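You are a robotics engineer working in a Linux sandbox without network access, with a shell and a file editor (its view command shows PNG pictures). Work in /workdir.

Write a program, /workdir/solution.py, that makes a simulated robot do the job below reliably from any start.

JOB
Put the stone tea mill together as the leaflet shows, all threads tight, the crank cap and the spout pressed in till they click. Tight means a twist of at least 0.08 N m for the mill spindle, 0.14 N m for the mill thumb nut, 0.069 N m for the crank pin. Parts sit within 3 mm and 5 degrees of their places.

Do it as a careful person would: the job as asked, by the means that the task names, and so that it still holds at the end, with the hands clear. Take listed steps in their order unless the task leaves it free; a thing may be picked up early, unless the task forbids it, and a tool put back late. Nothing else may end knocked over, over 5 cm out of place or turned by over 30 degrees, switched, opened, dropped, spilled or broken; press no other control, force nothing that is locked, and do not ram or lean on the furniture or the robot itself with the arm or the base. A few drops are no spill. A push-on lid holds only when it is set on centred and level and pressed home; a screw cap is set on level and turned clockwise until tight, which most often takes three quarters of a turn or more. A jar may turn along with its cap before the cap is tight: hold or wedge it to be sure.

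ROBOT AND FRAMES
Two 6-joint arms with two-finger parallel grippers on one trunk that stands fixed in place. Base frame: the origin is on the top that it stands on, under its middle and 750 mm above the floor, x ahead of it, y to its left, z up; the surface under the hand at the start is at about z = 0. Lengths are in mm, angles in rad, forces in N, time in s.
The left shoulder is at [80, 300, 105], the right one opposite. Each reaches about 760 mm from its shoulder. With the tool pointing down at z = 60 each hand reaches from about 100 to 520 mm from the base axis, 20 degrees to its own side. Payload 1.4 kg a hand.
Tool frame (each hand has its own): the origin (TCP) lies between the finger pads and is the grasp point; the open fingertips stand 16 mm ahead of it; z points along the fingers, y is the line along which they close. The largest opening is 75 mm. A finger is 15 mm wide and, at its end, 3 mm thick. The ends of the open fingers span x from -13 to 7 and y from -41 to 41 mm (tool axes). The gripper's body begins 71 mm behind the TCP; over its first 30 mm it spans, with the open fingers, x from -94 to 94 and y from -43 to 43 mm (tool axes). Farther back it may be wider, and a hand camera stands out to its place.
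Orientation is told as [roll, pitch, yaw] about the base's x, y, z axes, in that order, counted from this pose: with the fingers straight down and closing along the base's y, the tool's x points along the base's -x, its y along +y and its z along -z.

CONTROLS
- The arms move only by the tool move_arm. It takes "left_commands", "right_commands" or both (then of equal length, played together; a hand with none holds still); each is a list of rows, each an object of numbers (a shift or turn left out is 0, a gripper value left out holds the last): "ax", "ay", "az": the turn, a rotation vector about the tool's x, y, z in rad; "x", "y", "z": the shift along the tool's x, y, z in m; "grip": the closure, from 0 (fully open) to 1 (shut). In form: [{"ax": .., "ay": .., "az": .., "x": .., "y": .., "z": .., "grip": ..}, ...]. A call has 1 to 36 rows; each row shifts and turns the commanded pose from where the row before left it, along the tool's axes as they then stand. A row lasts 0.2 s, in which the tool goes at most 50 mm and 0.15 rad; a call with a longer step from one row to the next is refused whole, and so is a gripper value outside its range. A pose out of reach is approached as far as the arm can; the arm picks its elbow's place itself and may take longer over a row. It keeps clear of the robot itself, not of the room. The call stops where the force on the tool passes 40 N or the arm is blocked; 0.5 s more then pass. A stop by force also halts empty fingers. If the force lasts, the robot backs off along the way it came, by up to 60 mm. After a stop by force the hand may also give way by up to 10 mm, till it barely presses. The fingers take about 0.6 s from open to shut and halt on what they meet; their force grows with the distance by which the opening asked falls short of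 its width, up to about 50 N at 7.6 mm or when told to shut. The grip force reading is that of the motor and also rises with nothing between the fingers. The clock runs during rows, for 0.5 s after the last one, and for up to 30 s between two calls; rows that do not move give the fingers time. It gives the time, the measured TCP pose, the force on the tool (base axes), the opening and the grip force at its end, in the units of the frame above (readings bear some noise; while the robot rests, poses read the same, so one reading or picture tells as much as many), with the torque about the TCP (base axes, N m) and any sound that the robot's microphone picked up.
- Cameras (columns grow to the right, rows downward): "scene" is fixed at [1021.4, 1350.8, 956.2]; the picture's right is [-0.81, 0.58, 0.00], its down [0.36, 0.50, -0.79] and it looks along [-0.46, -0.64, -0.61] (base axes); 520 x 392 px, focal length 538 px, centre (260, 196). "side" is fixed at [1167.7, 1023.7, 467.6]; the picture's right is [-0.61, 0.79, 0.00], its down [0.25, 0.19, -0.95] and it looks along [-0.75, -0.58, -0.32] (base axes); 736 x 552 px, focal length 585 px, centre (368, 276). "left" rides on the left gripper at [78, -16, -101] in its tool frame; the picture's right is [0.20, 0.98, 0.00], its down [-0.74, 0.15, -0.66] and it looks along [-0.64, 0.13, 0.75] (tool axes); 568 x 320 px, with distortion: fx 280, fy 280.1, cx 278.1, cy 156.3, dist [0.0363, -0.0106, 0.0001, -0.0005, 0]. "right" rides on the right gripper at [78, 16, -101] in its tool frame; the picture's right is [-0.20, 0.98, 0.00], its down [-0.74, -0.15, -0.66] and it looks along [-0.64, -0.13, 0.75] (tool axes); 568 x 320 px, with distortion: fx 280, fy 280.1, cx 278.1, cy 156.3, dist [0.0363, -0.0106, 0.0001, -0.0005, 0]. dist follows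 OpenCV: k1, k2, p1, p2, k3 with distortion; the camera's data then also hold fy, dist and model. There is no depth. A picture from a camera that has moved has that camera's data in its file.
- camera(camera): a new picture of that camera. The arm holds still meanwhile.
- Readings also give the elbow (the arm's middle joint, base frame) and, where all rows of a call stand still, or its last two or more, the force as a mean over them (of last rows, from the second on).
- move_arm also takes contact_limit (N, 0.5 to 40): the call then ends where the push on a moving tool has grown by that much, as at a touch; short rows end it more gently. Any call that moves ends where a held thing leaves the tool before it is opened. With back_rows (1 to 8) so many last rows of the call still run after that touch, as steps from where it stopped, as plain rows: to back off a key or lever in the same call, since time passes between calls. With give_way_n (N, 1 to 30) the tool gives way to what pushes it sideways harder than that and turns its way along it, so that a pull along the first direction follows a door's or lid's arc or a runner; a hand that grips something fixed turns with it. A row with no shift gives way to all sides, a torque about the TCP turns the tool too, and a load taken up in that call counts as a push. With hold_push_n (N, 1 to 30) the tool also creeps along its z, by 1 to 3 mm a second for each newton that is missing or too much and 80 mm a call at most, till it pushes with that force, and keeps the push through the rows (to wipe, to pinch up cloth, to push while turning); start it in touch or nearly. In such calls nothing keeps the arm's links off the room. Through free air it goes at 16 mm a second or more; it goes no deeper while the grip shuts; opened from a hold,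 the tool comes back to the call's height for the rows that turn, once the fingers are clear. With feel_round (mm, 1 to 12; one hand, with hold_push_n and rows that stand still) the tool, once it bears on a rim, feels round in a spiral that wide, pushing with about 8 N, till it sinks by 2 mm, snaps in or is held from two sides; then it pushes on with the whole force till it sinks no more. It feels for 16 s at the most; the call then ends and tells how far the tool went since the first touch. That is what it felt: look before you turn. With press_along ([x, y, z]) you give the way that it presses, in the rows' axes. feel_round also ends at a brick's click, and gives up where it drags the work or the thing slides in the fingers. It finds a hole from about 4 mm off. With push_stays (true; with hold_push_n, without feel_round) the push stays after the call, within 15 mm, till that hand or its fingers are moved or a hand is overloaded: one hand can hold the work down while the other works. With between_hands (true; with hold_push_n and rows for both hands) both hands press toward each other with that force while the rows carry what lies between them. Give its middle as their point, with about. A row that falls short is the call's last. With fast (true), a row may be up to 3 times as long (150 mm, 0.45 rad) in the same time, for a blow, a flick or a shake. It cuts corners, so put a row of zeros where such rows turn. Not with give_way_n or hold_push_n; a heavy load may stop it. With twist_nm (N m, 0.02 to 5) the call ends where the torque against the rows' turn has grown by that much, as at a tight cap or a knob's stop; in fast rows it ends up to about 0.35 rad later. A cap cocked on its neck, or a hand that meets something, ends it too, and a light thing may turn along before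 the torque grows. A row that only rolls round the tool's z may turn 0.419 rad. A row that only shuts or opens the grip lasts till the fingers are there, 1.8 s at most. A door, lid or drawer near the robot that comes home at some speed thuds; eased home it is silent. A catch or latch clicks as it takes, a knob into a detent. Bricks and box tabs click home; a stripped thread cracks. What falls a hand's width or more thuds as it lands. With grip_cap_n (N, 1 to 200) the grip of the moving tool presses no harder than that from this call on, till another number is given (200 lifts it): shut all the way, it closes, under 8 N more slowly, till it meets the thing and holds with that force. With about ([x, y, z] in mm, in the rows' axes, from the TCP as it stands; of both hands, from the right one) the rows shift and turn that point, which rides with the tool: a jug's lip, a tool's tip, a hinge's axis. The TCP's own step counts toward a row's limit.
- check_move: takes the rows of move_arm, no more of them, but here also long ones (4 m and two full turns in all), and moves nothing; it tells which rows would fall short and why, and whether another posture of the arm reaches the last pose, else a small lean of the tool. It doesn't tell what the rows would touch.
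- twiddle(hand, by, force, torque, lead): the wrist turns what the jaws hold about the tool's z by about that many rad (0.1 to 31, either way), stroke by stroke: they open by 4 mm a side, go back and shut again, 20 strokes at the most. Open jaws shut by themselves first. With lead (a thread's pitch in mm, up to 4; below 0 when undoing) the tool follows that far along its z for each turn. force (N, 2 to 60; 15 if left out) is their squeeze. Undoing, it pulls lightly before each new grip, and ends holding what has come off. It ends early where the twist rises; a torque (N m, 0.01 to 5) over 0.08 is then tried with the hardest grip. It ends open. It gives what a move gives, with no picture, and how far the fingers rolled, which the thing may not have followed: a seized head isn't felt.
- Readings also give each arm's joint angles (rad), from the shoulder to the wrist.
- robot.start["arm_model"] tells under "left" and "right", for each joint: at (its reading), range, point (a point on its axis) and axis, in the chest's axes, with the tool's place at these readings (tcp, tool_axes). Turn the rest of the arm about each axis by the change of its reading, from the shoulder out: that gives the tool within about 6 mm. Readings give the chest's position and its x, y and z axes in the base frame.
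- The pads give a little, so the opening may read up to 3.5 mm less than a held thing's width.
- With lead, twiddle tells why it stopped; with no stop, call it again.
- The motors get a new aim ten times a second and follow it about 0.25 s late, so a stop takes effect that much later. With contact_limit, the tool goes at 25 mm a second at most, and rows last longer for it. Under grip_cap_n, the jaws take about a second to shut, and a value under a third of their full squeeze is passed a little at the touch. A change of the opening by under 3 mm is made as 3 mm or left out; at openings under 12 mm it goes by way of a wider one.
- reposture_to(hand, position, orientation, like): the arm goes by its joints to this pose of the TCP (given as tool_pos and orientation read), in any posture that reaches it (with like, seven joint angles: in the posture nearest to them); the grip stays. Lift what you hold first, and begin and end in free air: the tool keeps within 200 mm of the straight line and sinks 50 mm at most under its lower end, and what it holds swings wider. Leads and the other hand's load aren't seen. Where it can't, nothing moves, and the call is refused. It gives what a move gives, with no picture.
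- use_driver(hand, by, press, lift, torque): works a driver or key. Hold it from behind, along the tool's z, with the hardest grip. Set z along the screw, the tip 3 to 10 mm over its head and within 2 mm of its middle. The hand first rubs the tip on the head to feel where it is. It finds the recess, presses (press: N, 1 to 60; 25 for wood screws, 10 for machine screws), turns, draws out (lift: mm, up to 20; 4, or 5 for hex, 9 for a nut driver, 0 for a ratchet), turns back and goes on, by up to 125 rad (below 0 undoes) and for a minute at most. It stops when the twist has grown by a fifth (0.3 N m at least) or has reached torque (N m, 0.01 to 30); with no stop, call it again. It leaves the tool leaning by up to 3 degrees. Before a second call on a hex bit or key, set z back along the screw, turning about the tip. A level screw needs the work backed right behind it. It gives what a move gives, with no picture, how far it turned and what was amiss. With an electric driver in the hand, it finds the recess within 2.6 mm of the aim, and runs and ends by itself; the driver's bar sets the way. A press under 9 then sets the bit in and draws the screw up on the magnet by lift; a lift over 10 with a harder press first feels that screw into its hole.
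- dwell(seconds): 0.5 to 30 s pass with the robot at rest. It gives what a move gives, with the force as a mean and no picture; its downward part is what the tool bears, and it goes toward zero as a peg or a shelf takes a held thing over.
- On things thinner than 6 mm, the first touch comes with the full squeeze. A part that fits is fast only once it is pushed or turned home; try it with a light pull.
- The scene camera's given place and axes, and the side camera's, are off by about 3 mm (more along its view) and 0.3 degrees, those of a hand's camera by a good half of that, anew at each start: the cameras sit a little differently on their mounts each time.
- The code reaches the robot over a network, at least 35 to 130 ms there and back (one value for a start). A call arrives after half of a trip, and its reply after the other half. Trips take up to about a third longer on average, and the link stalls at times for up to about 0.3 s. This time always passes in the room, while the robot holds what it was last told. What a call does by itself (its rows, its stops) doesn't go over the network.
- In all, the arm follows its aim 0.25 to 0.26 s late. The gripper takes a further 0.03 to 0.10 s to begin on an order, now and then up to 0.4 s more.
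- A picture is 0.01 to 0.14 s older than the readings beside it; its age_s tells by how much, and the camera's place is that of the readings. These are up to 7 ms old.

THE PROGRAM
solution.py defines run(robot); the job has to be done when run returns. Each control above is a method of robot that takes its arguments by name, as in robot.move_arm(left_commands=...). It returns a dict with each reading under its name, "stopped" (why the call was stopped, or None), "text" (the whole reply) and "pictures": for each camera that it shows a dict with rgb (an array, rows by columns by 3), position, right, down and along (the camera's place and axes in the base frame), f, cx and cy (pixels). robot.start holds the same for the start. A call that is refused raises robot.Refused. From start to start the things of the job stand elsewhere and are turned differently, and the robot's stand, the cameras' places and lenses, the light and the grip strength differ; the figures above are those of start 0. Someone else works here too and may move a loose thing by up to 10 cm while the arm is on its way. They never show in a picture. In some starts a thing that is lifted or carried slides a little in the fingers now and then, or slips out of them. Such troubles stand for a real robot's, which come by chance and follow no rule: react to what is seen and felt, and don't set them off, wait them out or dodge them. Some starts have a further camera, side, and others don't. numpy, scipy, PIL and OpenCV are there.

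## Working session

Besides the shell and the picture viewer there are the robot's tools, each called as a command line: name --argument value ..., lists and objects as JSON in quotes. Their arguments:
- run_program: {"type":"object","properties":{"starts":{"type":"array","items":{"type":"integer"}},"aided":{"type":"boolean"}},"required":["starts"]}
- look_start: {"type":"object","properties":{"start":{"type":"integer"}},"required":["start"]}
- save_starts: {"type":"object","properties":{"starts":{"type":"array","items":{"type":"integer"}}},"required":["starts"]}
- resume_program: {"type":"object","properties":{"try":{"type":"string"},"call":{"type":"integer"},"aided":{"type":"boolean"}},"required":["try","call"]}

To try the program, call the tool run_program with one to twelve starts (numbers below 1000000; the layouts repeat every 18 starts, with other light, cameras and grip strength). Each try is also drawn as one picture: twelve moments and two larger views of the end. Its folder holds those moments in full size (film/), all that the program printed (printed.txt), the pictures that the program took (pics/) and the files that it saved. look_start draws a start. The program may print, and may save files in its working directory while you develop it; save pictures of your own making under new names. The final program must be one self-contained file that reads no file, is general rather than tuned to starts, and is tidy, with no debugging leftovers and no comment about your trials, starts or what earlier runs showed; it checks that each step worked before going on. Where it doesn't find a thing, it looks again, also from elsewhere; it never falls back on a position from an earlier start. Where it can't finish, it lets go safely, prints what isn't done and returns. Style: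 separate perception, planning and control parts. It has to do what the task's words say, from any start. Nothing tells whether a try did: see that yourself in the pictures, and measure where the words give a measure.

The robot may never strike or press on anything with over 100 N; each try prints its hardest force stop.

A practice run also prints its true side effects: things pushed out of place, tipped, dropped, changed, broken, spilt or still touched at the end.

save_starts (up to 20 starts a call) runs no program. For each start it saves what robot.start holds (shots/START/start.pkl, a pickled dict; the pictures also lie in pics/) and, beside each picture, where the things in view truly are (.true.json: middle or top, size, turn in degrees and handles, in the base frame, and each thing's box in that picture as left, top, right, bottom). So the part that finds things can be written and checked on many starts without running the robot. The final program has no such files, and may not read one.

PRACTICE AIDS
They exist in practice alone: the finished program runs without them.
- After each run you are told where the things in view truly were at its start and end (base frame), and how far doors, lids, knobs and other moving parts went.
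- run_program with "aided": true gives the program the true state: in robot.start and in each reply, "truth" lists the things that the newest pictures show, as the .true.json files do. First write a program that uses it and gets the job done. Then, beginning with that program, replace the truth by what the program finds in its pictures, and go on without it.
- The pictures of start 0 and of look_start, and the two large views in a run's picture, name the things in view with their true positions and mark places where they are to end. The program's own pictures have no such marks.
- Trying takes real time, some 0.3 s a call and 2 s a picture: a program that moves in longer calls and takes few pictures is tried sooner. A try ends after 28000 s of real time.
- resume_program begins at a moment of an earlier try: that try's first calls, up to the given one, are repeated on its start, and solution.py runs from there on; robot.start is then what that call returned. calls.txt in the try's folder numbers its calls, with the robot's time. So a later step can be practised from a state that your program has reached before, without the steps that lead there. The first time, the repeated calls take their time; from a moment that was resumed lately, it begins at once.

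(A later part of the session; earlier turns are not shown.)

```bash
cd /workdir && cat src/25_kinematics.py src/30_perception.py
```

```text
class Kinematics:
    """One arm's joints: a turn about the vertical, three pitch joints, the wrist's yaw and the roll."""

    def __init__(self, start, side):
        model = start["arm_model"][side]
        used = [i for i, axis in enumerate(model["axis"]) if np.linalg.norm(axis) > 0.5]
        chest = np.array(start["chest position"], float)
        self.rest = np.array(model["at"], float)[used]
        self.low, self.high = np.array(model["range"], float)[used].T
        self.points = np.array(model["point"], float)[used] + chest
        self.axes = unit(np.array(model["axis"], float)[used])
        self.tool = pose(Rotation.from_matrix(np.array(model["tool_axes"]).T).as_matrix(), model["tcp"] + chest)
        self.base = self.points[0, :2]
        self.level = np.r_[0, self.rest[1:4], np.pi / 2, 0]
        self.level[3] -= turn_vector(self.forward(self.level)[0][:3, :3] @ DOWN)[1]
        tool, points, axes = self.forward(self.level)
        self.signs = np.sign(axes[range(6), (2, 1, 1, 1, 0, 2)])
        wrist = np.array([points[5, 0], points[5, 1], points[4, 2]])
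        self.wrist = carry(inverse(tool), wrist)
        plane = [complex(p[0] - self.base[0], p[2]) for p in (*points[1:4], wrist)]
        self.shoulder, self.links = plane[0], np.diff(plane)

    def forward(self, angles):
        """The tool's pose, and a point on each joint's axis with its direction."""
        frame, points, axes = np.eye(4), [], []
        for point, axis, swing in zip(self.points, self.axes, turn(self.axes * (angles - self.rest)[:, None])):
            points.append(carry(frame, point))
            axes.append(frame[:3, :3] @ axis)
            frame = frame @ pose(swing, point - swing @ point)
        return frame @ self.tool, np.array(points), np.array(axes)

    def solve(self, tools):
        """The joint angles for one pose or many, and how far the elbow is from its limits (below 0: beyond)."""
        x, y, z = np.moveaxis(tools[..., :3, :3] @ self.wrist + tools[..., :3, 3] - (*self.base, 0), -1, 0)
        heading = np.arctan2(y, x)
        m, cos, sin = tools[..., :3, :3] @ DOWN, np.cos(heading)[..., None], np.sin(heading)[..., None]
        ahead, aside = cos * m[..., 0, :] + sin * m[..., 1, :], cos * m[..., 1, :] - sin * m[..., 0, :]
        pitch, yaw = np.arctan2(ahead[..., 2], m[..., 2, 2]), -np.arcsin(np.clip(aside[..., 2], -1, 1))
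        roll = np.arctan2(aside[..., 0], aside[..., 1])
        upper, fore, neck = self.links
        span = np.hypot(x, y) + 1j * z - neck * np.exp(-1j * pitch) - self.shoulder
        cosine = (abs(span) ** 2 - abs(upper) ** 2 - abs(fore) ** 2) / (2 * abs(upper) * abs(fore))
        elbow = np.angle(fore / upper) + np.arccos(np.clip(cosine, -1, 1))
        shoulder = -np.angle(span / (upper + fore * np.exp(-1j * elbow)))
        swings = np.stack([heading, shoulder, elbow, pitch - shoulder - elbow, yaw, roll], -1)
        return self.level + self.signs * swings, 3 * (1 - abs(cosine))

    def margin(self, angles):
        return np.minimum(angles - self.low, self.high - angles).min(-1)

    def spheres(self, angles):
        """The room that the links take up at each row of angles, as x, y, z and radius."""
        swings = (angles - self.level) * self.signs
        bends = np.exp(-1j * np.cumsum(swings[:, 1:4], axis=1))
        joints = self.shoulder + np.c_[np.zeros(len(angles)), np.cumsum(self.links * bends, axis=1)]
        shares = np.linspace(0.25, 1, 4)
        plane = np.hstack([joints[:, [k]] + shares * (joints[:, [k + 1]] - joints[:, [k]]) for k in range(3)])
        return np.stack([self.base[0] + plane.real * np.cos(swings[:, :1]),
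                         self.base[1] + plane.real * np.sin(swings[:, :1]), plane.imag, 0 * plane.imag + 50], -1)
# ======================================================================================================
# Perception
# ======================================================================================================

class Filter:
    """One Gaussian over all that is uncertain: the arms' errors, the cameras' mounts, the things' poses."""

    def __init__(self):
        self.mean, self.cov = np.zeros(0), np.zeros((0, 0))

    def add(self, sigmas):
        block = slice(len(self.mean), len(self.mean) + len(sigmas))
        self.mean, self.cov = np.pad(self.mean, (0, len(sigmas))), np.pad(self.cov, (0, len(sigmas)))
        self.renew(block, sigmas)
        return block

    def renew(self, block, sigmas, rows=None):
        """Start a block anew, as the given combination of the present errors plus noise."""
        rows = np.zeros((len(sigmas), len(self.mean))) if rows is None else rows
        shared = rows @ self.cov
        self.mean[block] = 0
        self.cov[block, :], self.cov[:, block] = shared, shared.T
        self.cov[block, block] = shared @ rows.T + np.diag(np.square(sigmas))

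    def loosen(self, block, sigmas, keep=1.0):
        """Let a block fade by the factor keep and take on noise."""
        keep = np.broadcast_to(keep, len(sigmas))
        self.mean[block] *= keep
        self.cov[block, :] *= keep[:, None]
        self.cov[:, block] *= keep
        self.cov[block, block] += np.diag(np.square(sigmas))


def spread(across, along, tilt, yaw):
    """The sigmas of a pose's six errors."""
    return np.array([across, across, along, tilt, tilt, yaw], float)


class Frame:
    """Something with an uncertain pose, which rides on its parent (None: the table)."""

    def __init__(self, estimate):
        self.estimate, self.block = estimate, estimate.add(np.zeros(6))
        self.parent, self.nominal = None, None

    @property
    def local(self):
        return self.nominal @ nudge(self.estimate.mean[self.block])

    @property
    def pose(self):
        return self.local if self.parent is None else self.parent.pose @ self.local

    def slopes(self):
        """How the pose moves with each entry of the filter, as twists about the base's origin."""
        rows = np.zeros((6, len(self.estimate.mean))) if self.parent is None else self.parent.slopes()
        rows[:, self.block] += adjoint(self.pose)
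        return rows

    def put(self, parent, local, sigmas):
        self.parent, self.nominal = parent, local
        self.estimate.renew(self.block, sigmas)

    def hand_to(self, parent, sigmas):
        """Ride on another parent from now on, keeping what is known."""
        here, rows = self.pose, self.slopes() - (0 if parent is None else parent.slopes())
        self.parent, self.nominal = parent, here if parent is None else inverse(parent.pose) @ here
        self.estimate.renew(self.block, sigmas, adjoint(inverse(here)) @ rows)

    def loosen(self, sigmas, about=None, twist=None):
        """Allow for a chance move, and make a guessed one, along the own axes or those of a frame given in
        the parent's."""
        about = np.eye(4) if about is None else inverse(self.local) @ about
        root = adjoint(about) * sigmas
        self.estimate.cov[self.block, self.block] += root @ root.T
        if twist is not None:
            self.nominal = self.local @ about @ nudge(twist) @ inverse(about)
            self.estimate.mean[self.block] = 0

    def rides_on(self, other):
        """Whether it rides on another frame, or on any of a class of them."""
        return (other in (self.parent, type(self.parent))
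                or isinstance(self.parent, Frame) and self.parent.rides_on(other))


class Thing(Frame):
    """A rigid thing. One that is lost keeps its last pose, as an obstacle, until it is found again."""

    LOST, SIGHTED, SURE = range(3)

    def __init__(self, estimate, name, shape):
        super().__init__(estimate)
        self.name, self.shape, self.trust, self.handled = name, shape, Thing.LOST, False
        self.corners = np.vstack([solid.corners for solid in shape])
        self.middle, self.size = ball_round(self.corners)

    @property
    def known(self):
        return self.nominal is not None and (not isinstance(self.parent, Thing) or self.parent.known)

    @property
    def lost(self):
        return self.trust == Thing.LOST or isinstance(self.parent, Thing) and self.parent.lost

    def distance(self, points):
        """How far each point lies outside the thing."""
        local = carry(inverse(self.pose), points)
        return np.min([solid.distance(local) for solid in self.shape], 0)


class Tool:
    """Where a hand truly is: its reading, put right by the joints' offsets, sag and play, and the stand."""

    PLAY = np.array([0.002, 0.0015, 0.0015, 0.0015, 0.002, 0.003])
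    parent = None

    def __init__(self, estimate, kinematics, reading):
        self.estimate, self.kinematics = estimate, kinematics
        self.stand = estimate.add(spread(5, 5, 0.008, 0.008))
        self.joints = estimate.add([0.03] * 6 + [0.02] * 3 + [0.006] * 3)
        self.play = estimate.add(self.PLAY)
        self.reading, self.angles = reading, kinematics.solve(reading)[0]
        self.load = 0.0

    def read(self, reading):
        angles = self.kinematics.solve(reading)[0]
        keep = 0.95 * np.exp(-np.abs(angles - self.angles) / 0.04)
        self.estimate.loosen(self.play, self.PLAY * np.sqrt(1 - keep ** 2), keep)
        self.reading, self.angles = reading, angles

    def _layout(self, angles):
        """The joints' twists, and how each joint's error follows from the filter's entries."""
        tool, points, axes = self.kinematics.forward(angles)
        levers = np.cross(tool[:3, 3] - points, -UP)
        sag = np.diag((levers * axes).sum(1) / 400)[:, 1:4]
        return tool, np.c_[np.cross(points, axes), axes].T, np.c_[np.eye(6), sag, sag * self.load]

    def _error(self, angles):
        tool, _, mix = self._layout(angles)
        mean = self.estimate.mean
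        bent = self.kinematics.forward(angles + mix @ mean[self.joints] + mean[self.play])[0]
        base = shift(*self.kinematics.base)
        return base @ nudge(mean[self.stand]) @ inverse(base) @ bent @ inverse(tool)

    @property
    def pose(self):
        return self._error(self.angles) @ self.reading

    def slopes(self):
        _, twists, mix = self._layout(self.angles)
        rows = np.zeros((6, len(self.estimate.mean)))
        rows[:, self.stand] = adjoint(shift(*self.kinematics.base))
        rows[:, self.joints], rows[:, self.play] = twists @ mix, twists
        return rows

    def angles_for(self, true_poses):
        """The true joint angles for many poses, and by how much their readings stay within the ranges."""
        mean, base = self.estimate.mean, shift(*self.kinematics.base)
        angles, stretch = self.kinematics.solve(base @ nudge(-mean[self.stand]) @ inverse(base) @ true_poses)
        readings = angles - mean[self.joints][:6] - np.r_[0, 0.7 * mean[self.joints][6:9], 0, 0]
        return angles, np.minimum(stretch, self.kinematics.margin(readings))

    def reading_for(self, true_pose, rounds=3):
        """What the readings will be when the hand is truly at this pose."""
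        reading = true_pose
        for _ in range(rounds):
            reading = inverse(self._error(self.kinematics.solve(reading)[0])) @ true_pose
        return reading


def picture_pose(picture):
    axes = np.array([picture["right"], picture["down"], picture["along"]], float).T
    return pose(Rotation.from_matrix(axes).as_matrix(), picture["position"])


class View:
    """A picture with its lens, the camera's frame and the hand in front of it, if any."""

    def __init__(self, picture, camera, hand=None):
        self.rgb = picture["rgb"]
        self.image = cv2.GaussianBlur(self.rgb.astype(np.float32), (0, 0), 0.7)
        self.size = np.array(self.rgb.shape[1::-1])
        self.focal = np.array([picture["f"], picture.get("fy", picture["f"])], float)
        self.centre = np.array([picture["cx"], picture["cy"]]) - 0.5
        self.lens = np.array(picture.get("dist", np.zeros(5)), float)
        self.camera, self.hand = camera, hand
        self._gradients = {}

    @cached_property
    def clear(self):
        """Which pixels the hand leaves free."""
        pixels = np.mgrid[2:self.size[1]:4, 2:self.size[0]:4][::-1]
        hidden = np.zeros(pixels.shape[1:], np.uint8)
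        if self.hand:
            mount = self.camera.local
            rays = self.rays(pixels.reshape(2, -1).T) @ mount[:3, :3].T
            hidden[:] = np.isfinite(cast([(self.hand, np.eye(4))], mount[:3, 3], rays)[0]).reshape(hidden.shape)
        return cv2.resize(cv2.dilate(hidden, np.ones((3, 3))), tuple(self.size), interpolation=cv2.INTER_NEAREST) == 0

    def pixels(self, camera, points):
        """Where points of the room show, with the camera at this pose."""
        return self.project((points - camera[:3, 3]) @ camera[:3, :3])

    def covers(self, camera, points, margin=3):
        """Which points of the room lie in the picture and not behind the hand."""
        pixels = self.pixels(camera, points)
        x, y = np.moveaxis(pixels.clip(0, self.size - 1).astype(int), -1, 0)
        return ((points - camera[:3, 3]) @ camera[:3, 2] > 50) & self.inside(pixels, margin) & self.clear[y, x]

    def sharpness(self, camera, points):
        """How many pixels a level millimetre spans at each point, with the camera at this pose; 0 where unseen."""
        rays = points - camera[:3, 3]
        length = np.linalg.norm(rays, axis=1)
        steepness = np.maximum(-rays[:, 2] / length - 0.3, 0) / 0.7
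        return self.focal[0] / length * np.sqrt(steepness) * self.covers(camera, points, 22)

    def gradients(self, level):
        """The colour gradients along x and y of the picture halved so many times."""
        if level not in self._gradients:
            image = self.image
            for _ in range(level):
                image = cv2.pyrDown(image)
            self._gradients[level] = [cv2.Sobel(image, cv2.CV_32F, *order, scale=1 / 8) for order in ((1, 0), (0, 1))]
        return self._gradients[level]

    def project(self, points):
        """The pixels of points given in the camera's frame."""
        x, y = np.moveaxis(points[..., :2] / np.maximum(points[..., 2:], 1.0), -1, 0)
        k1, k2, p1, p2, k3 = self.lens
        r2 = np.minimum(x * x + y * y, 2.5)
        gain = 1 + r2 * (k1 + r2 * (k2 + r2 * k3))
        bent = x * gain + 2 * p1 * x * y + p2 * (r2 + 2 * x * x), y * gain + p1 * (r2 + 2 * y * y) + 2 * p2 * x * y
        return np.stack(bent, -1) * self.focal + self.centre

    def rays(self, pixels):
        """The directions of pixels in the camera's frame."""
        matrix = np.array([[self.focal[0], 0, self.centre[0]], [0, self.focal[1], self.centre[1]], [0, 0, 1]])
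        flat = cv2.undistortPoints(np.array(pixels, float).reshape(-1, 1, 2), matrix, self.lens)[:, 0]
        return np.c_[flat, np.ones(len(flat))]

    def inside(self, pixels, margin=3):
        return ((pixels > margin) & (pixels < self.size - 1 - margin)).all(-1)

    def read(self, pixels):
        """The colours at a 2-D array of pixels."""
        pixels = pixels.astype(np.float32)
        return cv2.remap(self.image, pixels[..., 0], pixels[..., 1], cv2.INTER_LINEAR,
                         borderMode=cv2.BORDER_REPLICATE)


def cast(bodies, eye, rays):
    """For each ray: how far it gets among the (shape, pose) bodies, the colour it meets and the body's number."""
    reach, owner = np.full(len(rays), np.inf), np.full(len(rays), -1)
    colour, squares = np.tile(np.array(TABLE, float), (len(rays), 1)), (rays ** 2).sum(1)
    for number, (shape, frame) in enumerate(bodies):
        local_eye, local_rays = carry(inverse(frame), eye), rays @ frame[:3, :3]
        for solid in shape:
            apart = solid.middle - local_eye
            near = np.flatnonzero(apart @ apart - (local_rays @ apart) ** 2 / squares < solid.size ** 2)
            if len(near):
                t, met = solid.hit(local_eye, local_rays[near])
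                nearer = t < reach[near]
                near = near[nearer]
                reach[near], colour[near], owner[near] = t[nearer], met[nearer], number
    return reach, colour, owner


class Edges:
    """The points at which a shape should show edges in a view, and the step in colour expected at each."""

    def __init__(self, view, camera, shape, frame, bodies, mask=None, spacing=5.0):
        """bodies holds all that stands in the view, the shape too; mask is a body that only hides."""
        eye, to_camera = camera[:3, 3], inverse(camera)
        step = spacing * max(np.linalg.norm(frame[:3, 3] - eye), 100) / view.focal[0]
        step = min(step, max(step / 2, max(solid.size for solid in shape) / 10))
        local_eye = carry(inverse(frame), eye)
        curves = [(*curve, solid.shiny) for solid in shape for curve in solid.curves(local_eye, step)]
        counts = [len(curve[0]) for curve in curves]
        points = carry(frame, np.vstack([curve[0] for curve in curves]))
        seen = carry(to_camera, points)
        pixels = view.project(seen)
        index = np.flatnonzero((seen[:, 2] > 20) & view.inside(pixels))
        points, pixels = points[index], pixels[index]
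        tangents = np.vstack([curve[1] for curve in curves])[index] @ frame[:3, :3].T

        rays = points - eye
        length = np.linalg.norm(rays, axis=1, keepdims=True)
        across = unit(np.cross(rays, tangents))
        aside = across * 1.2 * length / view.focal[0]
        bodies = bodies + ([mask] if mask else [])
        reach, colour, owner = cast(bodies, eye, np.vstack([rays, rays + aside, rays - aside]))
        reach, colour, owner = reach.reshape(3, -1), np.sqrt(colour).reshape(3, -1, 3), owner.reshape(3, -1)
        change = colour[1] - colour[2]
        good = (reach[0] > 1 - 2 / length[:, 0]) & (np.linalg.norm(change, axis=1) > 1)
        if mask:
            good &= (owner != len(bodies) - 1).all(0)

        normals = unit(view.project(carry(to_camera, points + 0.5 * tangents)) - pixels) @ [[0, 1], [-1, 0]]
        scale = ((view.project(carry(to_camera, points + 0.1 * across)) - pixels) * normals).sum(1)[:, None] / 0.1
        pull = across * np.abs(scale)
        self.points, self.pixels, self.normals = points[good], pixels[good], (normals * np.sign(scale))[good]
        self.slopes = np.c_[pull, np.cross(points, pull)][good]
        self.change = unit(change)[good]
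        self.curve = np.repeat(np.arange(len(curves)), counts)[index][good]
        shiny = np.repeat([curve[2] for curve in curves], counts)[index]
        self.doubt = np.maximum(0.5 * shiny, 0.25 * (owner[1] != owner[2]))[good]

    def __len__(self):
        return len(self.pixels)

    def measure(self, view, sigma, offset=(0, 0)):
        """How far along its normal each edge truly lies, and how clearly it shows (0 to 1)."""
        half = np.ceil(min(2.5 * sigma + 1, 10))
        steps = np.arange(-half - 1, half + 1.01, 0.5)
        line = (self.pixels + offset)[:, None] + steps[:, None] * self.normals[:, None]
        along = (self.normals @ [[0, 1], [-1, 0]])[:, None]
        colours = sum(view.read(line + a * along) for a in (-1.2, 0, 1.2)) / 3
        change = colours[:, 2:] - colours[:, :-2]
        agreed, size = np.einsum("nmc,nc->nm", change, self.change), np.linalg.norm(change, axis=2)
        strength = np.maximum(np.where(agreed > 0, (agreed + size) / 2, 0), size * self.doubt[:, None])
        before, middle, after = strength[:, :-2], strength[:, 1:-1], strength[:, 2:]
        peaks = np.where((middle > before) & (middle >= after) & (middle > 3), middle, 0)
        places = steps[2:-2] + 0.25 * (before - after) / np.minimum(before - 2 * middle + after, -1e-6) * (peaks > 0)
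        best = np.arange(len(self)), (np.tanh(peaks / 25) / (1 + (places / (2 * sigma)) ** 2)).argmax(1)
        return places[best], np.tanh(peaks[best] / 15)

    def information(self, misses, weights):
        """The normal equations for the shape's twist; each curve may lie a little off as a whole."""
        weighted = self.slopes * weights[:, None]
        matrix, vector = weighted.T @ self.slopes, weighted.T @ misses
        for curve in np.unique(self.curve):
            own = self.curve == curve
            total, slope = weights[own].sum() + 1 / 0.25 ** 2, weighted[own].sum(0)
            matrix -= np.outer(slope, slope) / total
            vector -= slope * (weights[own] @ misses[own]) / total
        return matrix, vector

    def scores(self, view, radius, most=120, level=0):
        """How well the edges match the (halved) picture at each shift of up to radius of its pixels."""
        gradients = view.gradients(level)
        total = np.zeros((2 * radius + 1, 2 * radius + 1), np.float32)
        chosen = np.linspace(0, len(self) - 1, min(most, len(self))).astype(int)
        for i in chosen:
            low = np.round(self.pixels[i] / 2 ** level).astype(int) - radius
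            (x0, y0), (x1, y1) = np.maximum(low, 0), np.minimum(low + 2 * radius + 1, gradients[0].shape[1::-1])
            gx, gy = (g[y0:y1, x0:x1] @ self.change[i].astype(np.float32) for g in gradients)
            nx, ny = self.normals[i].tolist()
            across = nx * gx + ny * gy
            strength = np.maximum(across, -self.doubt[i] * across) - np.abs(ny * gx - nx * gy)
            total[y0 - low[1]:y1 - low[1], x0 - low[0]:x1 - low[0]] += np.tanh(np.maximum(strength, 0) / 8)
        return total / len(chosen)


class Scene:
    """The things on the table, and their fitting to pictures."""

    FLOOR = spread(0.1, 0.1, 0.002, 0.002)

    def __init__(self):
        self.estimate = Filter()
        self.things = {name: Thing(self.estimate, name, shape) for name, shape in SHAPES.items()}
        self["crank"].put(self["runner stone"], np.eye(4), np.zeros(6))
        for name, place in PEGS.items():
            self[name].put(self["peg board"], shift(*place), spread(0.4, 0.1, 0.005, 0))
        for name in ("crank", *PEGS):
            self[name].trust = Thing.SURE

    def __getitem__(self, name):
        return self.things[name]

    @property
    def known(self):
        return [thing for thing in self.things.values() if thing.known]

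    @property
    def found(self):
        return [thing for thing in self.things.values() if not thing.lost]

    def family(self, thing):
        """A thing and all that rides on it."""
        return [thing] + [other for other in self.things.values() if other.rides_on(thing) and other.trust]

    @property
    def state(self):
        frames = [(thing, thing.parent, thing.nominal, thing.trust) for thing in self.things.values()]
        return self.estimate.mean.copy(), self.estimate.cov.copy(), frames

    @state.setter
    def state(self, state):
        self.estimate.mean, self.estimate.cov = state[0].copy(), state[1].copy()
        for thing, *values in state[2]:
            thing.parent, thing.nominal, thing.trust = values

    def in_view(self, view):
        to_camera, things = inverse(view.camera.pose), []
        slopes = view.size / 2 / view.focal
        for thing in self.found:
            seen = carry(to_camera @ thing.pose, thing.middle)
            if np.all(np.abs(seen[:2]) - slopes * seen[2] < thing.size * np.hypot(1, slopes)):
                things.append(thing)
        return things

    def open_to(self, eye, points, but=(), tolerance=25):
        """Which points no thing hides from the eye."""
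        rays = points - eye
        reach = cast([(thing.shape, thing.pose) for thing in self.found if thing not in but], eye, rays)[0]
        return reach > 1 - tolerance / np.linalg.norm(rays, axis=1)

    def ground(self, places):
        """The height of what lies at each place, and which thing that is (None: the table)."""
        eye, things = 1e5 * UP, [thing for thing in self.found if not thing.rides_on(Tool)]
        reach, _, owner = cast([(thing.shape, thing.pose) for thing in things], eye, places * (1, 1, 0) - eye)
        return eye[2] * (1 - np.minimum(reach, 1)), [(things + [None])[number] for number in owner]

    def edges(self, view, things, spacing=5.0):
        camera = view.camera.pose
        bodies = {thing: (thing.shape, thing.pose) for thing in self.in_view(view) + things}
        mask = view.hand and (view.hand, view.camera.parent.pose)
        return {thing: Edges(view, camera, *bodies[thing], list(bodies.values()), mask, spacing) for thing in things}

    def observe(self, view, things, least=0.4, near=False):
        """Fit things to a picture. Return the share of matched edges of those that showed enough of them;
        the estimate takes in only the things whose share is at least as asked. near: they lie within a few
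        pixels of where they are drawn."""
        estimate, shares = self.estimate, {}
        prior = estimate.mean.copy()
        edges = {thing: e for thing, e in self.edges(view, things).items() if len(e) >= 12}
        starts = {thing: (np.zeros(2), 2.5) if near else self._first_guess(view, thing, e)
                  for thing, e in edges.items()}
        while edges:
            cov, found = self._fit(view, edges, starts, prior)
            shares.update(found)
            worst = min(found, key=found.get)
            if found[worst] >= least:
                estimate.cov = cov
                break
            estimate.mean = prior.copy()
            del edges[worst]
        return shares

    def choose(self, view, thing, guesses, least):
        """Fit a thing as it is, and unless that fits well also after each guess at how it moved, which has to
        fit clearly better. Keep the best fit if its share is at least as asked, and return that share."""
        before = best = self.state
        top = 0.0
        for guess in [None, *guesses]:
            if guess:
                guess()
            share = self.observe(view, [thing], 0).get(thing, 0 if guess else 1) - 0.1 * bool(guess)
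            if share > top:
                top, best = share, self.state
            self.state = before
            if top > 0.75:
                break
        if top >= least:
            self.state = best
        return top

    def _first_guess(self, view, thing, edges):
        """A thing's likely shift in the picture, and how many pixels its edges may be off from there."""
        slopes = edges.slopes @ (thing.slopes() - view.camera.slopes())
        sigma = np.sqrt(np.percentile(((slopes @ self.estimate.cov) * slopes).sum(1), 85))
        if sigma < 2:
            return np.zeros(2), max(sigma, 0.8)
        radius = int(min(3 * sigma, 70))
        scores = cv2.GaussianBlur(edges.scores(view, radius), (0, 0), 1.0 if sigma < 8 else 1.5)
        grid = np.mgrid[-radius:radius + 1, -radius:radius + 1]
        scores *= 1 - 0.02 * (grid ** 2).sum(0) / sigma ** 2
        best = np.unravel_index(scores.argmax(), scores.shape)
        return np.array(best[::-1], float) - radius, min(1 + sigma / 5, 3.0)

    def _fit(self, view, edges, starts, prior):
        """An iterated Kalman update. It moves the mean and returns the new covariance and the shares."""
        estimate, things = self.estimate, list(edges)
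        rounds = 6 if max(sigma for _, sigma in starts.values()) > 1.5 else 4
        for step in range(rounds):
            edges = self.edges(view, things) if step else edges
            size, shares = 6 * len(things), {}
            matrix, floor, vector = np.zeros((size, size)), np.zeros((size, size)), np.zeros(size)
            for number, thing in enumerate(things):
                offset, sigma = starts[thing]
                offset, sigma = offset * (step == 0), sigma * (0.45 / sigma) ** (step / (rounds - 1))
                if len(edges[thing]) < 6:
                    shares[thing] = 0.0
                    continue
                misses, clarity = edges[thing].measure(view, sigma, offset)
                weights = clarity / (sigma ** 2 + misses ** 2)
                own = slice(6 * number, 6 * number + 6)
                matrix[own, own], vector[own] = edges[thing].information(misses + edges[thing].normals @ offset,
                                                                         weights)
                root = adjoint(thing.pose) * self.FLOOR
                floor[own, own] = root @ root.T
                shares[thing] = float(np.mean((clarity > 0) & (np.abs(misses) < 0.9)))
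            camera = view.camera.slopes()
            rows = np.vstack([thing.slopes() - camera for thing in things])
            shared = estimate.cov @ rows.T
            gain = shared @ np.linalg.inv(np.eye(size) + matrix @ (rows @ shared + floor))
            estimate.mean = prior + gain @ (vector + matrix @ rows @ (estimate.mean - prior))
        cov = estimate.cov - gain @ matrix @ shared.T
        return (cov + cov.T) / 2, shares
```

```bash
cd /workdir && cat src/35_finding.py
```

```text
def tint(colours):
    """Redness, greenness and brightness, on a scale on which the exposure is a mere shift."""
    red, green, blue = np.moveaxis(np.log(np.asarray(colours, np.float32) + 10), -1, 0)
    return np.stack([red - blue, green - (red + blue) / 2, (red + green + blue) / 3], -1)


def likeness(colours, wanted):
    wanted = tint(wanted)
    misses = (tint(colours) - wanted) / (0.2 * np.abs(wanted) * (1, 0.5, 0) + (0.1, 0.025, 0.35))
    return 1 / (1 + (misses ** 2).sum(-1) / 6) ** 2


class Finder:
    """Finds things anywhere in a picture: patches of their colour are tried with their edges."""

    LARGE = (("leaflet",), ("mill base",), ("peg board",), ("paper cup", "other paper cup"))
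    LEVELS = (0, 10, 17.4, 68.2, 100, 131.1)
    YAWS = np.arange(-180, 180, 15) * DEG
    CELLS = np.moveaxis(np.mgrid[80:500:5.0, -800:800:5.0, :1][..., 0], 0, -1)
    LIKELY, CERTAIN = 0.5, 0.68

    def __init__(self, scene, fixtures):
        self.scene, self.fixtures, self.scores = scene, np.array(fixtures), {}
        self.dark, self.sightings = np.zeros((2, *self.CELLS.shape[:2]), np.float32)

    def scan(self, view):
        """Fit the things that are sure to a picture, and search it for all others, the large ones first."""
        scene = self.scene
        scene.observe(view, [thing for thing in scene.in_view(view)
                             if thing.trust == Thing.SURE and not thing.rides_on(Tool)], 0.5)
        small = [name for name in PATCHES if name not in sum(self.LARGE, ())]
        for names in (*self.LARGE, small):
            for thing in (scene[name] for name in names):
                if thing.trust == Thing.SIGHTED and thing.parent and not thing.lost:
                    self._check(view, thing)
            self._search(view, [thing for thing in map(scene.things.get, names) if thing.trust == Thing.LOST
                                or thing.trust == Thing.SIGHTED and not thing.parent])
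        self._note_gaps(view)

    def flaws(self, places):
        """How likely the table is, round each place, to have a gap that a small part could fall into."""
        flaws = cv2.blur((self.dark + 0.05) / (self.sightings + 0.5), (17, 17))
        rows, columns = np.round((places - self.CELLS[0, 0])[:, :2] / 5).astype(int).T
        return flaws[rows.clip(0, len(flaws) - 1), columns.clip(0, flaws.shape[1] - 1)]

    def _note_gaps(self, view):
        camera = view.camera.pose
        shown = view.covers(camera, self.CELLS)
        shown[shown] = self.scene.open_to(camera[:3, 3], self.CELLS[shown], tolerance=3)
        brightness = (40 * tint(view.read(view.pixels(camera, self.CELLS)))[..., 2]).astype(np.uint8)
        self.dark += shown & (brightness + 16.0 < cv2.medianBlur(brightness, 15))
        self.sightings += shown

    def _check(self, view, thing):
        """Settle whether a thing still sits on another one."""
        if self._shown(view, thing) > 0.5 and self._sharp(view, thing):
            fits = self.scene.observe(view, [thing], 0.5).get(thing, 0) >= 0.5
            thing.trust = Thing.SURE if fits else Thing.LOST

    def _search(self, view, things):
        """Let the things compete for the places at which the picture shows one of them."""
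        former = {thing: thing.pose for thing in things if thing.trust}
        expected = [thing for thing in former if self._shown(view, thing) > 0.9 and self._sharp(view, thing)]
        for thing in things:
            thing.trust = Thing.LOST
        matches = []
        for thing in things:
            for score, frame in self._matches(view, thing, former.get(thing)):
                stays = thing in former and separation(former[thing], frame)[0] < 50
                if stays or thing not in former or thing in expected or score > self.scores.get(thing, 0):
                    matches.append((score + 0.01 * (thing in former) * (1 if stays else -1), thing, frame))
        for _, thing, frame in sorted(matches, key=lambda match: -match[0]):
            if thing.trust == Thing.LOST and self._vacant(thing, frame):
                self.scores[thing] = self._adopt(view, thing, frame)
                if self.scores[thing] >= self.CERTAIN and self._sharp(view, thing):
                    thing.trust = Thing.SURE
        for thing in former:
            if thing.trust == Thing.LOST and thing not in expected and self._vacant(thing, thing.pose):
                thing.trust = Thing.SIGHTED

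    def _adopt(self, view, thing, frame):
        """Take a thing to be at this pose and fit it there. Return how well the picture bears that out."""
        support = self.scene.ground(frame[None, :3, 3])[1][0] if frame[2, 3] > 1 else None
        thing.put(None, frame, spread(20, 0.3, 0.002, 0.1 * (thing.name in TURNED)))
        thing.trust, family = Thing.SIGHTED, self.scene.family(thing)
        shares = self.scene.observe(view, [thing], 0, near=True)
        if len(family) > 1:
            shares.update(self.scene.observe(view, family, 0, near=True))
        if support:
            thing.hand_to(support, np.zeros(6))
        if thing not in shares or self._shown(view, thing) < 0.6:
            return 0.0
        riders = np.mean([shares.get(rider, 0.3) for rider in family[1:] or family])
        self.last = (shares[thing], riders, self._colour_fit(view, thing))
        return (shares[thing] + riders) / 2 * self._colour_fit(view, thing) ** 0.4

    def _shown(self, view, thing):
        """The share of a thing that lies open in the picture."""
        camera, points = view.camera.pose, carry(thing.pose, (3 * thing.corners + thing.middle) / 4)
        return np.mean(view.covers(camera, points)
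                       & self.scene.open_to(camera[:3, 3], points, self.scene.family(thing)))

    @staticmethod
    def _sharp(view, thing):
        scale = view.focal[0] / np.linalg.norm(carry(thing.pose, thing.middle) - view.camera.pose[:3, 3])
        return scale > 0.6 or scale * thing.size > 35

    @staticmethod
    def _colour_fit(view, thing):
        colour, middle, radius = PATCHES[thing.name]
        points = carry(thing.pose, np.mgrid[-3:4, -3:4, -1:2].reshape(3, -1).T * radius / 4 + middle)
        camera = view.camera.pose
        fits = likeness(view.read(view.pixels(camera, points[None]))[0], colour)[view.covers(camera, points)]
        return np.percentile(fits, 65) if len(fits) else 0.0

    def _vacant(self, thing, frame):
        points = carry(frame, 0.6 * thing.corners + 0.4 * thing.middle)
        return (np.linalg.norm(frame[:2, 3] - self.fixtures, axis=1).min() > 70
                and all(other.distance(points).min() > -3 for other in self.scene.found))

    def _patches(self, view, thing):
        """Where in the room the picture shows a patch of a thing's colour, the clearest first."""
        colour, (_, _, height), radius = PATCHES[thing.name]
        step, camera = max(radius / 4, 3), view.camera.pose
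        grid = np.mgrid[-60 - radius:700 + radius:step, -1050:1050:step, height:height + 1]
        grid = np.moveaxis(grid[..., 0], 0, -1)
        like = (likeness(view.read(view.pixels(camera, grid)), colour) * view.covers(camera, grid)).astype(np.float32)
        inner, outer = (cv2.GaussianBlur(like, (0, 0), width * radius / step) for width in (0.55, 1.4))
        response = inner - 0.8 * outer
        peaks = (response == cv2.dilate(response, np.ones((5, 5)))) & (response > 0.06)
        eye, levels = camera[:3, 3], np.array(self.LEVELS if thing.handled else [0])
        rays = grid[peaks][np.argsort(-response[peaks])[:40], None] - eye
        places = (eye + rays * (1 - levels / (eye[2] - height))[:, None]).reshape(-1, 3)
        borne = np.abs(self.scene.ground(places)[0] + height - places[:, 2]) < 2
        return places[borne & self.scene.open_to(eye, places, tolerance=radius)]

    def _slide(self, view, thing, frame, size, reach):
        """Slide a thing's edges over the picture, shrunk till the thing's radius is some size pixels, by up to
        reach times that radius. Return the best score and the pose that goes with it."""
        camera, middle = view.camera.pose, carry(frame, thing.middle)
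        radius = thing.size * view.focal[0] / np.linalg.norm(middle - camera[:3, 3])
        level = max(0, round(np.log2(radius / size)))
        shape = thing.shape + (SHAPES["crank"] if thing.name == "runner stone" else [])
        edges = Edges(view, camera, shape, frame, [(shape, frame)], spacing=2.5 * 2 ** level)
        if len(edges) < 12:
            return 0.0, frame
        reach = int(reach * radius / 2 ** level) + 2
        scores = cv2.GaussianBlur(edges.scores(view, reach, 70, level), (0, 0), 0.6)
        offset = (np.array(np.unravel_index(scores.argmax(), scores.shape))[::-1] - reach) * 2 ** level
        ray = camera[:3, :3] @ view.rays(view.pixels(camera, middle) + offset)[0]
        return scores.max(), shift(*camera[:3, 3] + ray * (middle[2] - camera[2, 3]) / ray[2] - middle) @ frame

    def _matches(self, view, thing, former):
        """Poses at which the picture shows the thing, with their scores."""
        turned, patch = thing.name in TURNED, np.array(PATCHES[thing.name][1])
        frames = [upright(*place, yaw) @ shift(*-patch) for place in self._patches(view, thing)[:4 if turned else 10]
                  for yaw in (self.YAWS if turned else [0])] + [former] * (former is not None)
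        rough = sorted((self._slide(view, thing, frame, 16, 0.6) for frame in frames), key=lambda match: -match[0])
        before, matches = self.scene.state, []
        for frame in itertools.islice((frame for score, frame in rough if score and self._vacant(thing, frame)), 4):
            frame = max((self._slide(view, thing, frame @ upright(yaw=yaw * DEG), 40, 0.1)
                         for yaw in ((-7, -3.5, 0, 3.5, 7) if turned else [0])), key=lambda match: match[0])[1]
            matches.append((self._adopt(view, thing, frame), frame))
            self.scene.state = before
        return [match for match in matches if match[0] >= self.LIKELY]
```

```bash
cd /workdir && cat src/40_planning.py
```

```text
# ======================================================================================================
# Planning
# ======================================================================================================

@dataclass(frozen=True)
class Step:
    """One step of the leaflet. The heights clear, mouth and rest count from the part's seat."""

    name: str
    host: str           # what the part goes on
    seat: tuple         # its place in the host's frame
    width: float        # across the fingers
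    tip: float          # the fingertips stay so far above its foot
    clear: float        # from this height it comes straight down
    mouth: float        # here the close fit begins
    rest: float = 0.0   # here it stops when only set on
    force: float = 35.0
    finish: str = ""
    weight: float = 0.0


STEPS = (
    Step("mill spindle", "mill base", (0, 0, 100), 13.7, 18, 30, 10.2, 6, 45, "screw"),
    Step("brass sleeve", "mill spindle", (0, 0, 0), 21.5, 16, 72, 45),
    Step("runner stone", "mill spindle", (0, 0, 0), 42.6, 33, 72, 40, force=200, finish="align", weight=5.9),
    Step("mill thumb nut", "mill spindle", (0, 0, 46), 26, 2.5, 32, 13.3, 6, 35, "screw"),
    Step("crank pin", "crank", (-80.6, 0, 24), 11.8, 28, 30, 11, 6, 38, "screw"),
    Step("crank grip", "crank pin", (0, 0, 12.3), 23.6, 20, 66, 44),
    Step("crank cap", "crank pin", (0, 0, 56.1), 19.6, 2, 28, 9, 2, 30, "press"),
    Step("copper hopper", "runner stone", (0, 0, 31.1), 60, 29, 45, 15, force=25),
    Step("hopper lid", "copper hopper", (0, 0, 43), 19.6, 18, 25, 7, force=25),
    Step("powder bowl", "mill base", (124, 0, 12), 58, 17, 64, 5.5, force=30),
    Step("powder sieve", "powder bowl", (0, 0, 27.5), 58, 7.5, 25, 6, force=25),
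    Step(SPOUT, "mill base", (82.5, 0, 63.3), 22, 1.5, 26, 16, 2, 30, "press"),
)

PAD, TIP = np.array([-2.5, 0.0, 6.0]), np.array([1.0, 0.0, 15.2])
POLE = [(0, 0, 25, 58)] + [(12 - 0.3 * z, 0, z, 36) for z in range(75, 650, 45)]
LEANS = np.arange(5, 56, 10) * DEG
AZIMUTHS = np.arange(-180, 180, 15) * DEG
LEAST_ROOM, LEAST_MARGIN = 3.0, 0.05


def hold(tip, lean):
    """The tool's pose in a part's frame, leaning over from -x, with the fingertips at the height tip."""
    height = tip + 9.2 * np.cos(lean) + (8.8 if lean > 0 else 1.8) * abs(np.sin(lean))
    return pose(turn((0, -lean, 0)) @ DOWN, (0, 0, height)) @ shift(*-PAD)


def spins(angles):
    return np.array([upright(yaw=angle) for angle in angles])


def opening(step):
    return min(step.width + 24, FULL_GAP)


def release(step):
    return min(step.width + 14, FULL_GAP)


def arm_pose(arm, heading, radius, height, lean):
    """A tool's pose in the plane of the arm; the heading counts away from the robot's middle."""
    side = np.sign(arm.kinematics.base[1])
    return upright(*arm.kinematics.base, 0, side * heading) @ pose(turn((0, -lean, 0)) @ DOWN, (radius, 0, height))


def rest_pose(arm):
    return arm_pose(arm, 20 * DEG, 290, 330, 50 * DEG)


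def lookouts(arm):
    """Poses high over the table from which the hand's camera looks down."""
    poses = []
    for place in ((230, 250, 22 * DEG), (280, 280, 30 * DEG), (280, 340, 42 * DEG), (280, 400, 55 * DEG),
                  (350, 400, 55 * DEG)):
        angles = arm.kinematics.solve(arm_pose(arm, 0, *place))[0]
        for wrist in itertools.product((-45, -25, 0, 25, 45), (-105, -80, -50, 0, 50, 80, 105)):
            poses.append(arm.kinematics.forward(angles + np.r_[0, 0, 0, 0, wrist] * DEG)[0])
    base = shift(*arm.kinematics.base)
    headings = spins(np.arange(-75, 76, 15) * DEG)[:, None]
    return (base @ headings @ inverse(base) @ np.array(poses)).reshape(-1, 4, 4)


def table_points(arms, step=30):
    """Points spread over the table where an arm reaches."""
    x, y = np.mgrid[-20:700:step, -950:951:step].reshape(2, -1)
    radius = np.min([np.hypot(x - arm.kinematics.base[0], y - arm.kinematics.base[1]) for arm in arms], 0)
    return np.c_[x, y, 0 * x + 20.0][(radius > 100) & (radius < 620) & (np.hypot(x, y) > 80)]


class Room:
    """What one arm has to keep clear of while the other rests. What it carries counts as part of the hand."""

    def __init__(self, scene, arm, other, ignore=()):
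        self.arm = arm
        things = [thing for thing in scene.known if thing not in ignore]
        self.load = [carry(inverse(arm.pose) @ thing.pose, thing.corners) for thing in things
                     if thing.rides_on(arm.tool)]
        self.solids = [(thing.shape, inverse(thing.pose), carry(thing.pose, thing.middle), thing.size)
                       for thing in things if not thing.rides_on(arm.tool)]
        hand, parked = hand_spheres(FULL_GAP, other.mount), rest_pose(other)
        hand = hand[hand[:, 3] > 10]
        self.robot = np.vstack([POLE, other.kinematics.spheres(other.kinematics.solve(parked[None])[0])[0],
                                np.c_[carry(parked, hand[:, :3]), hand[:, 3] + 10],
                                [(*parked[:3, 3], 60), (*other.kinematics.base, 60, 80)]])
        self.stand = np.array([(*arm.kinematics.base, z, 60) for z in (20, 70, 120)])

    def judge(self, tools, gap, carried=False):
        """For each pose: the room left round hand and arm (mm), and the joints' margin (rad)."""
        angles, margin = self.arm.tool.angles_for(tools)
        room, reached = np.zeros(len(tools)), np.flatnonzero(margin > -0.1)
        hand = hand_spheres(gap, self.arm.mount)
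        hand = np.vstack([hand] + [np.c_[corners, np.zeros(len(corners))] for corners in self.load * carried])
        points = hand[:, :3] @ tools[reached, :3, :3].transpose(0, 2, 1) + tools[reached, None, :3, 3]
        links = self.arm.kinematics.spheres(angles[reached])
        points = np.concatenate([points, links[..., :3]], 1)
        radii = np.broadcast_to(np.r_[hand[:, 3], np.full(links.shape[1], 50.0)], points.shape[:2])
        free = points[..., 2] - radii
        for shape, to_local, middle, size in self.solids:
            near = np.nonzero(((points - middle) ** 2).sum(-1) < (size + radii + 30) ** 2)
            if len(near[0]):
                local = carry(to_local, points[near])
                free[near] = np.minimum(free[near], np.min([s.distance(local) for s in shape], 0) - radii[near])
        bulk = np.flatnonzero(hand[:, 3] > 10)
        for spheres, own in ((self.robot, np.r_[bulk, len(hand):points.shape[1]]), (self.stand, bulk)):
            apart = np.linalg.norm(points[:, own, None] - spheres[:, :3], axis=-1) - spheres[:, 3]
            free[:, own] = np.minimum(free[:, own], apart.min(-1) - radii[:, own])
        room[reached] = free.min(1)
        return room, margin

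    def cost(self, tools, gap, offsets):
        """How awkward each pose is, together with those that lie by the offsets above it and behind it."""
        shape, tools = tools.shape[:-2], tools.reshape(-1, 4, 4)
        cost, fit = np.full(len(tools), np.inf), np.arange(len(tools))
        least = np.full((2, len(tools)), np.inf)
        for rise, back in offsets:
            judged = self.judge(shift(z=rise) @ tools[fit] @ shift(z=-back), gap)
            least[:, fit] = np.minimum(least[:, fit], judged)
            fit = np.flatnonzero((least[0] >= LEAST_ROOM) & (least[1] >= LEAST_MARGIN))
        roll = self.arm.tool.angles_for(tools[fit])[0][:, 5]
        cost[fit] = (4 / np.minimum(least[0, fit], 20)) ** 2 + (0.07 / least[1, fit]) ** 2 + 0.15 * roll ** 2
        return cost.reshape(shape)

    def route(self, goal, gap):
        """Ways through the joints' space to a pose, the best first, each as a list of true poses to pass."""
        start, ways = self.arm.pose, []
        for stops in itertools.product([start], self._exits(start, gap), self._exits(goal, gap), [goal]):
            angles = self.arm.tool.angles_for(np.array(stops))[0]
            ways.append((np.abs(np.diff(angles, axis=0)).max(1).sum(), stops, angles))
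        tight = []
        for _, stops, angles in sorted(ways, key=lambda way: way[0]):
            tools = np.array([self.arm.kinematics.forward(a + share * (b - a))[0] for a, b in zip(angles, angles[1:])
                              for share in np.linspace(0, 1, 2 + int(np.abs(b - a).max() / 0.05))])
            drift = (start - tools[0], goal - tools[-1])
            tools += drift[0] + np.linspace(0, 1, len(tools))[:, None, None] * (drift[1] - drift[0])
            room = self.judge(tools, gap, carried=True)[0]
            from_ends = [np.linalg.norm(tools[:, :3, 3] - tools[end, :3, 3], axis=1) for end in (0, -1)]
            wanted = np.minimum(25, np.minimum(room[0] + 0.3 * from_ends[0], room[-1] + 0.3 * from_ends[1]) - 3)
            shortfall = (wanted - room).max()
            if shortfall <= 0:
                yield stops[1:]
            elif room.min() >= min(room[0] - 1, room[-1] - 1, 8):
                tight.append((shortfall, stops[1:]))
        yield from (stops for _, stops in sorted(tight, key=lambda way: way[0]))

    def backed(self, tool, most):
        """The pose drawn back along the fingers, as far as the arm reaches."""
        options = np.array([tool @ shift(z=-back) for back in np.linspace(most, 10, 7)])
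        return options[np.argmax(np.r_[self.arm.tool.angles_for(options[:-1])[1] > LEAST_MARGIN, True])]

    def _exits(self, tool, gap):
        """Poses by which to leave or to come to a pose: higher ones, tipped outward as far as the arm needs."""
        outward = unit(np.r_[tool[:2, 3] - self.arm.kinematics.base, 0])
        exits = [tool]
        for rise, out in itertools.product((70, 150, 250), (0, -100, 70)):
            place = tool[:3, 3] + rise * UP + out * outward
            options = np.array([pose(turn(np.cross(outward, UP) * tip) @ tool[:3, :3], place)
                                for tip in np.arange(0, 0.9, 0.1)])
            room, margin = self.judge(options, gap)
            exits += list(options[(margin > LEAST_MARGIN) & (room > 10)][:1])
        return exits


@dataclass
class Transfer:
    """One carry of a part: the arm, the tool's pose in the part's frame, and where the part is put down on
    the way (None: it goes straight to its seat)."""

    cost: float
    arm: "Arm"
    grasp: np.ndarray
    stop: np.ndarray = None


class Planner:
    TAKE = ((0, 0), (0, 25), (0, 50), (30, 0))

    def __init__(self, scene, arms):
        self.scene, self.arms = scene, arms

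    def room(self, arm, *ignore):
        other, = (one for one in self.arms if one is not arm)
        return Room(self.scene, arm, other, ignore)

    def viewpoint(self, points, seen, detail, active):
        """The arm and the pose whose picture adds most to how well (0 to 1) each point has been seen, and how
        well it shows each. detail is the wanted number of pixels to a millimetre."""
        options = []
        for arm in self.arms:
            tools = lookouts(arm)
            room, margin = self.room(arm).judge(tools, FULL_GAP)
            tools = tools[(room > 35) & (margin > 0.1)]
            cameras = tools @ arm.mount
            quality = np.array([arm.lens.sharpness(camera, points) for camera in cameras]).clip(0, detail) / detail
            way = np.abs(arm.tool.angles_for(tools)[0] - arm.tool.angles).max(1) + 4 * (active not in (arm, None))
            gains = np.maximum(quality - seen, 0).sum(1) / (1 + way / 12)
            for k in np.argsort(-gains)[:12]:
                shown = quality[k] * self.scene.open_to(cameras[k, :3, 3], points)
                options.append((np.maximum(shown - seen, 0).sum() / (1 + way[k] / 12), arm, tools[k], shown))
        return max(options, key=lambda option: option[0])[1:]

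    def seat(self, step):
        place = self.scene[step.host].pose @ shift(*step.seat)
        return upright(*place[:3, 3], yaw_of(self.scene["mill base"].pose))

    def _favour(self, arm):
        """The arm on the far side from the mill is less welcome."""
        return 0.5 * (arm.kinematics.base[1] * self.scene["mill base"].pose[1, 3] < 0)

    @staticmethod
    def _holds(step):
        """The tool's poses in a part's frame, and their demerits."""
        if step.name != SPOUT:
            return np.array([hold(step.tip, lean) for lean in LEANS]), (LEANS - 20 * DEG) ** 2
        ways = list(itertools.product((17, 22, 27), (0, np.pi), np.arange(-35, 36, 5) * DEG))
        return (np.array([upright(along, yaw=yaw) @ hold(step.tip, lean) for along, yaw, lean in ways]),
                np.array([0.04 * (along - 17) + lean ** 2 for along, _, lean in ways]))

    @staticmethod
    def _turns(step, half_width=11):
        """The turns about its own axis with which a part may be taken or let go, and their demerits. The spout
        may be tipped sideways, raised so that its lower side stays clear, as it rights itself."""
        if step.name != SPOUT:
            return spins(AZIMUTHS), 0 * AZIMUTHS
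        tips = np.arange(-35, 36, 5) * DEG
        return (np.array([shift(z=half_width * abs(np.sin(tip)) + 9 * np.cos(tip)) @ nudge([0, 0, 0, tip, 0, 0])
                          @ shift(z=-9) for tip in tips]), 12 * tips ** 2)

    def _landing_costs(self, room, step, holds):
        landings, demerits = self._turns(step)
        offsets = ((0, 0), (step.clear / 3, 0), (step.clear, 0), (0, 25))
        return demerits + room.cost(self.seat(step) @ landings @ holds[:, None], release(step), offsets)

    def landing(self, step, arm):
        """The best pose over its seat for the part as the arm holds it; None if there is none."""
        thing = self.scene[step.name]
        costs = self._landing_costs(self.room(arm), step, inverse(thing.local)[None])[0]
        costs += 0.15 * np.abs(AZIMUTHS) if step.finish == "align" else 0
        return self._turns(step)[0][costs.argmin()] if np.isfinite(costs.min()) else None

    def transfer(self, step):
        """The best way to take a part to its seat or, failing that, to a spot from where there is one."""
        thing = self.scene[step.name]
        holds, demerits = self._holds(step)
        turns, doubts = self._turns(step, opening(step) / 2 + 2)
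        rooms = [self.room(arm, thing) for arm in self.arms]
        takes = np.array([room.cost(thing.pose @ turns @ holds[:, None], opening(step), self.TAKE) for room in rooms])
        sets = np.array([self._landing_costs(room, step, holds) + self._favour(room.arm) for room in rooms])
        takes, sets = takes + demerits[:, None] + 8 * doubts, sets + demerits[:, None]
        total = takes[..., None] + sets[:, :, None]
        if step.finish == "align":
            total += 0.15 * np.abs(wrap(AZIMUTHS[:, None] - AZIMUTHS))
        a, h, t, _ = np.unravel_index(total.argmin(), total.shape)
        options = [Transfer(total.min(), self.arms[a], turns[t] @ holds[h])]
        if total.min() > sets.min() + 2.5:
            options += itertools.islice(self._relays(step, rooms, turns, takes, sets.min(2)), 6)
        best = min(options, key=lambda option: option.cost)
        if not np.isfinite(best.cost):
            raise Trouble(f"no arm can bring the {step.name} to its place")
        return best

    def free_spots(self, thing):
        """Places on the table with room for a thing, those nearest to the mill first."""
        spots = table_points(self.arms, 45) * (1, 1, 0)
        radius = np.min([np.linalg.norm(spots[:, :2] - arm.kinematics.base, axis=1) for arm in self.arms], 0)
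        spots = spots[(radius > 190) & (radius < 400) & (spots[:, 0] > 140) & (spots[:, 0] < 430)]
        for other in self.scene.known:
            if other is not thing and not other.rides_on(thing):
                local = carry(inverse(other.pose), spots + 10 * UP)
                spots = spots[np.min([solid.distance(local) for solid in other.shape], 0) > thing.size + 25]
        return spots[np.argsort(np.linalg.norm(spots - self.scene["mill base"].pose[:3, 3], axis=1))]

    def _relays(self, step, rooms, turns, takes, sets):
        """Carries that leave a part on the table, placed so that a second one reaches its seat."""
        holds, firsts = self._holds(step)[0], takes.min(2)
        useful = np.isfinite(firsts) & (firsts <= np.sort(firsts, None)[:16].max())
        useful |= np.isfinite(sets) & (sets <= np.sort(sets, None)[:6].max())
        for spot in self.free_spots(self.scene[step.name]) if np.isfinite(firsts.min() + sets.min()) else ():
            stops = shift(*spot) @ spins(AZIMUTHS)
            costs = np.full((*useful.shape, len(stops)), np.inf)
            for room, cost, some in zip(rooms, costs, useful):
                cost[some] = room.cost(stops @ holds[some][:, None], opening(step), self.TAKE)
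            second = (costs + sets[..., None]).min((0, 1))
            total = firsts[..., None] + costs + (second if step.name == SPOUT else second.min())
            a, h, s = np.unravel_index(total.argmin(), total.shape)
            if np.isfinite(total.min()):
                spin = turns[takes[a, h].argmin()]
                yield Transfer(total.min() + 1, self.arms[a], spin @ holds[h], stops[s] @ inverse(spin))

    def put_aside(self, step, arm):
        """A pose on the table to which the arm can bring the part that it holds."""
        thing, room = self.scene[step.name], self.room(arm)
        stops = np.array([shift(*spot) for spot in self.free_spots(thing)])[:, None] @ spins(AZIMUTHS)
        costs = room.cost(stops @ inverse(thing.local), opening(step), self.TAKE)
        if not np.isfinite(costs.min()):
            raise Trouble(f"there is no room to put the {thing.name} down")
        return stops[np.unravel_index(costs.argmin(), costs.shape)]

    def poke(self, step):
        """The arm and the pose in which its shut fingertips stand on top of a part that is to be pressed in.
        On the spout they lie across both walls."""
        thing, options = self.scene[step.name], []
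        point, azimuths = (0, 0, 16), AZIMUTHS
        if step.name == SPOUT:
            point, azimuths = (-3, 0, 12), np.array([-110, -100, -90, -80, -70, 70, 80, 90, 100, 110]) * DEG
        ways = list(itertools.product(azimuths, np.arange(5, 41, 5) * DEG, np.arange(-30, 31, 10) * DEG))
        tools = self.seat(step) @ shift(*point) @ np.array(
            [upright(yaw=azimuth) @ nudge([0, 0, 0, side, 0, 0]) @ pose(turn((0, -lean, 0)) @ DOWN) @ shift(*-TIP)
             for azimuth, lean, side in ways])
        demerits = np.array([3 * (lean - 20 * DEG) ** 2 + 3 * side ** 2 for _, lean, side in ways])
        for arm in self.arms:
            costs = demerits + self.room(arm, thing).cost(tools, 0, ((4, 0), (20, 0), (20, 25)))
            options.append((costs.min() + self._favour(arm), arm, tools[costs.argmin()]))
        cost, arm, tool = min(options, key=lambda option: option[0])
        if not np.isfinite(cost):
            raise Trouble(f"no arm can press on the {thing.name}")
        return arm, tool

    def strokes(self, step):
        """The best way to turn a seated part: the arm, the lean, and the least and greatest azimuth."""
        thing, options = self.scene[step.name], []
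        for arm in self.arms:
            room, place = self.room(arm, thing), thing.pose[:3, 3]
            x, y = place[:2] - arm.kinematics.base
            azimuths = np.arctan2(y, x) + np.arange(-95, 96, 5) * DEG
            for lean in np.arange(10, 51, 5) * DEG:
                tools = shift(*place) @ spins(azimuths) @ hold(step.tip, lean)
                fit = np.isfinite(room.cost(tools, step.width + 18, ((0, 0), (-step.rest / 2, 0), (8, 0))))
                fit &= np.isfinite(room.cost(tools[[len(tools) // 2]], step.width + 18, ((0, 35),)))
                ends = np.flatnonzero(np.diff(np.r_[0, fit, 0])).reshape(-1, 2)
                bias = -1.4 * self._favour(arm) - 2 * lean
                options += [(azimuths[b - 1] - azimuths[a] + bias, arm, lean, azimuths[a + 1], azimuths[b - 2])
                            for a, b in ends if b - a > 8]
        if not options:
            raise Trouble(f"no arm can turn the {step.name}")
        return max(options, key=lambda option: option[0])[1:]
```

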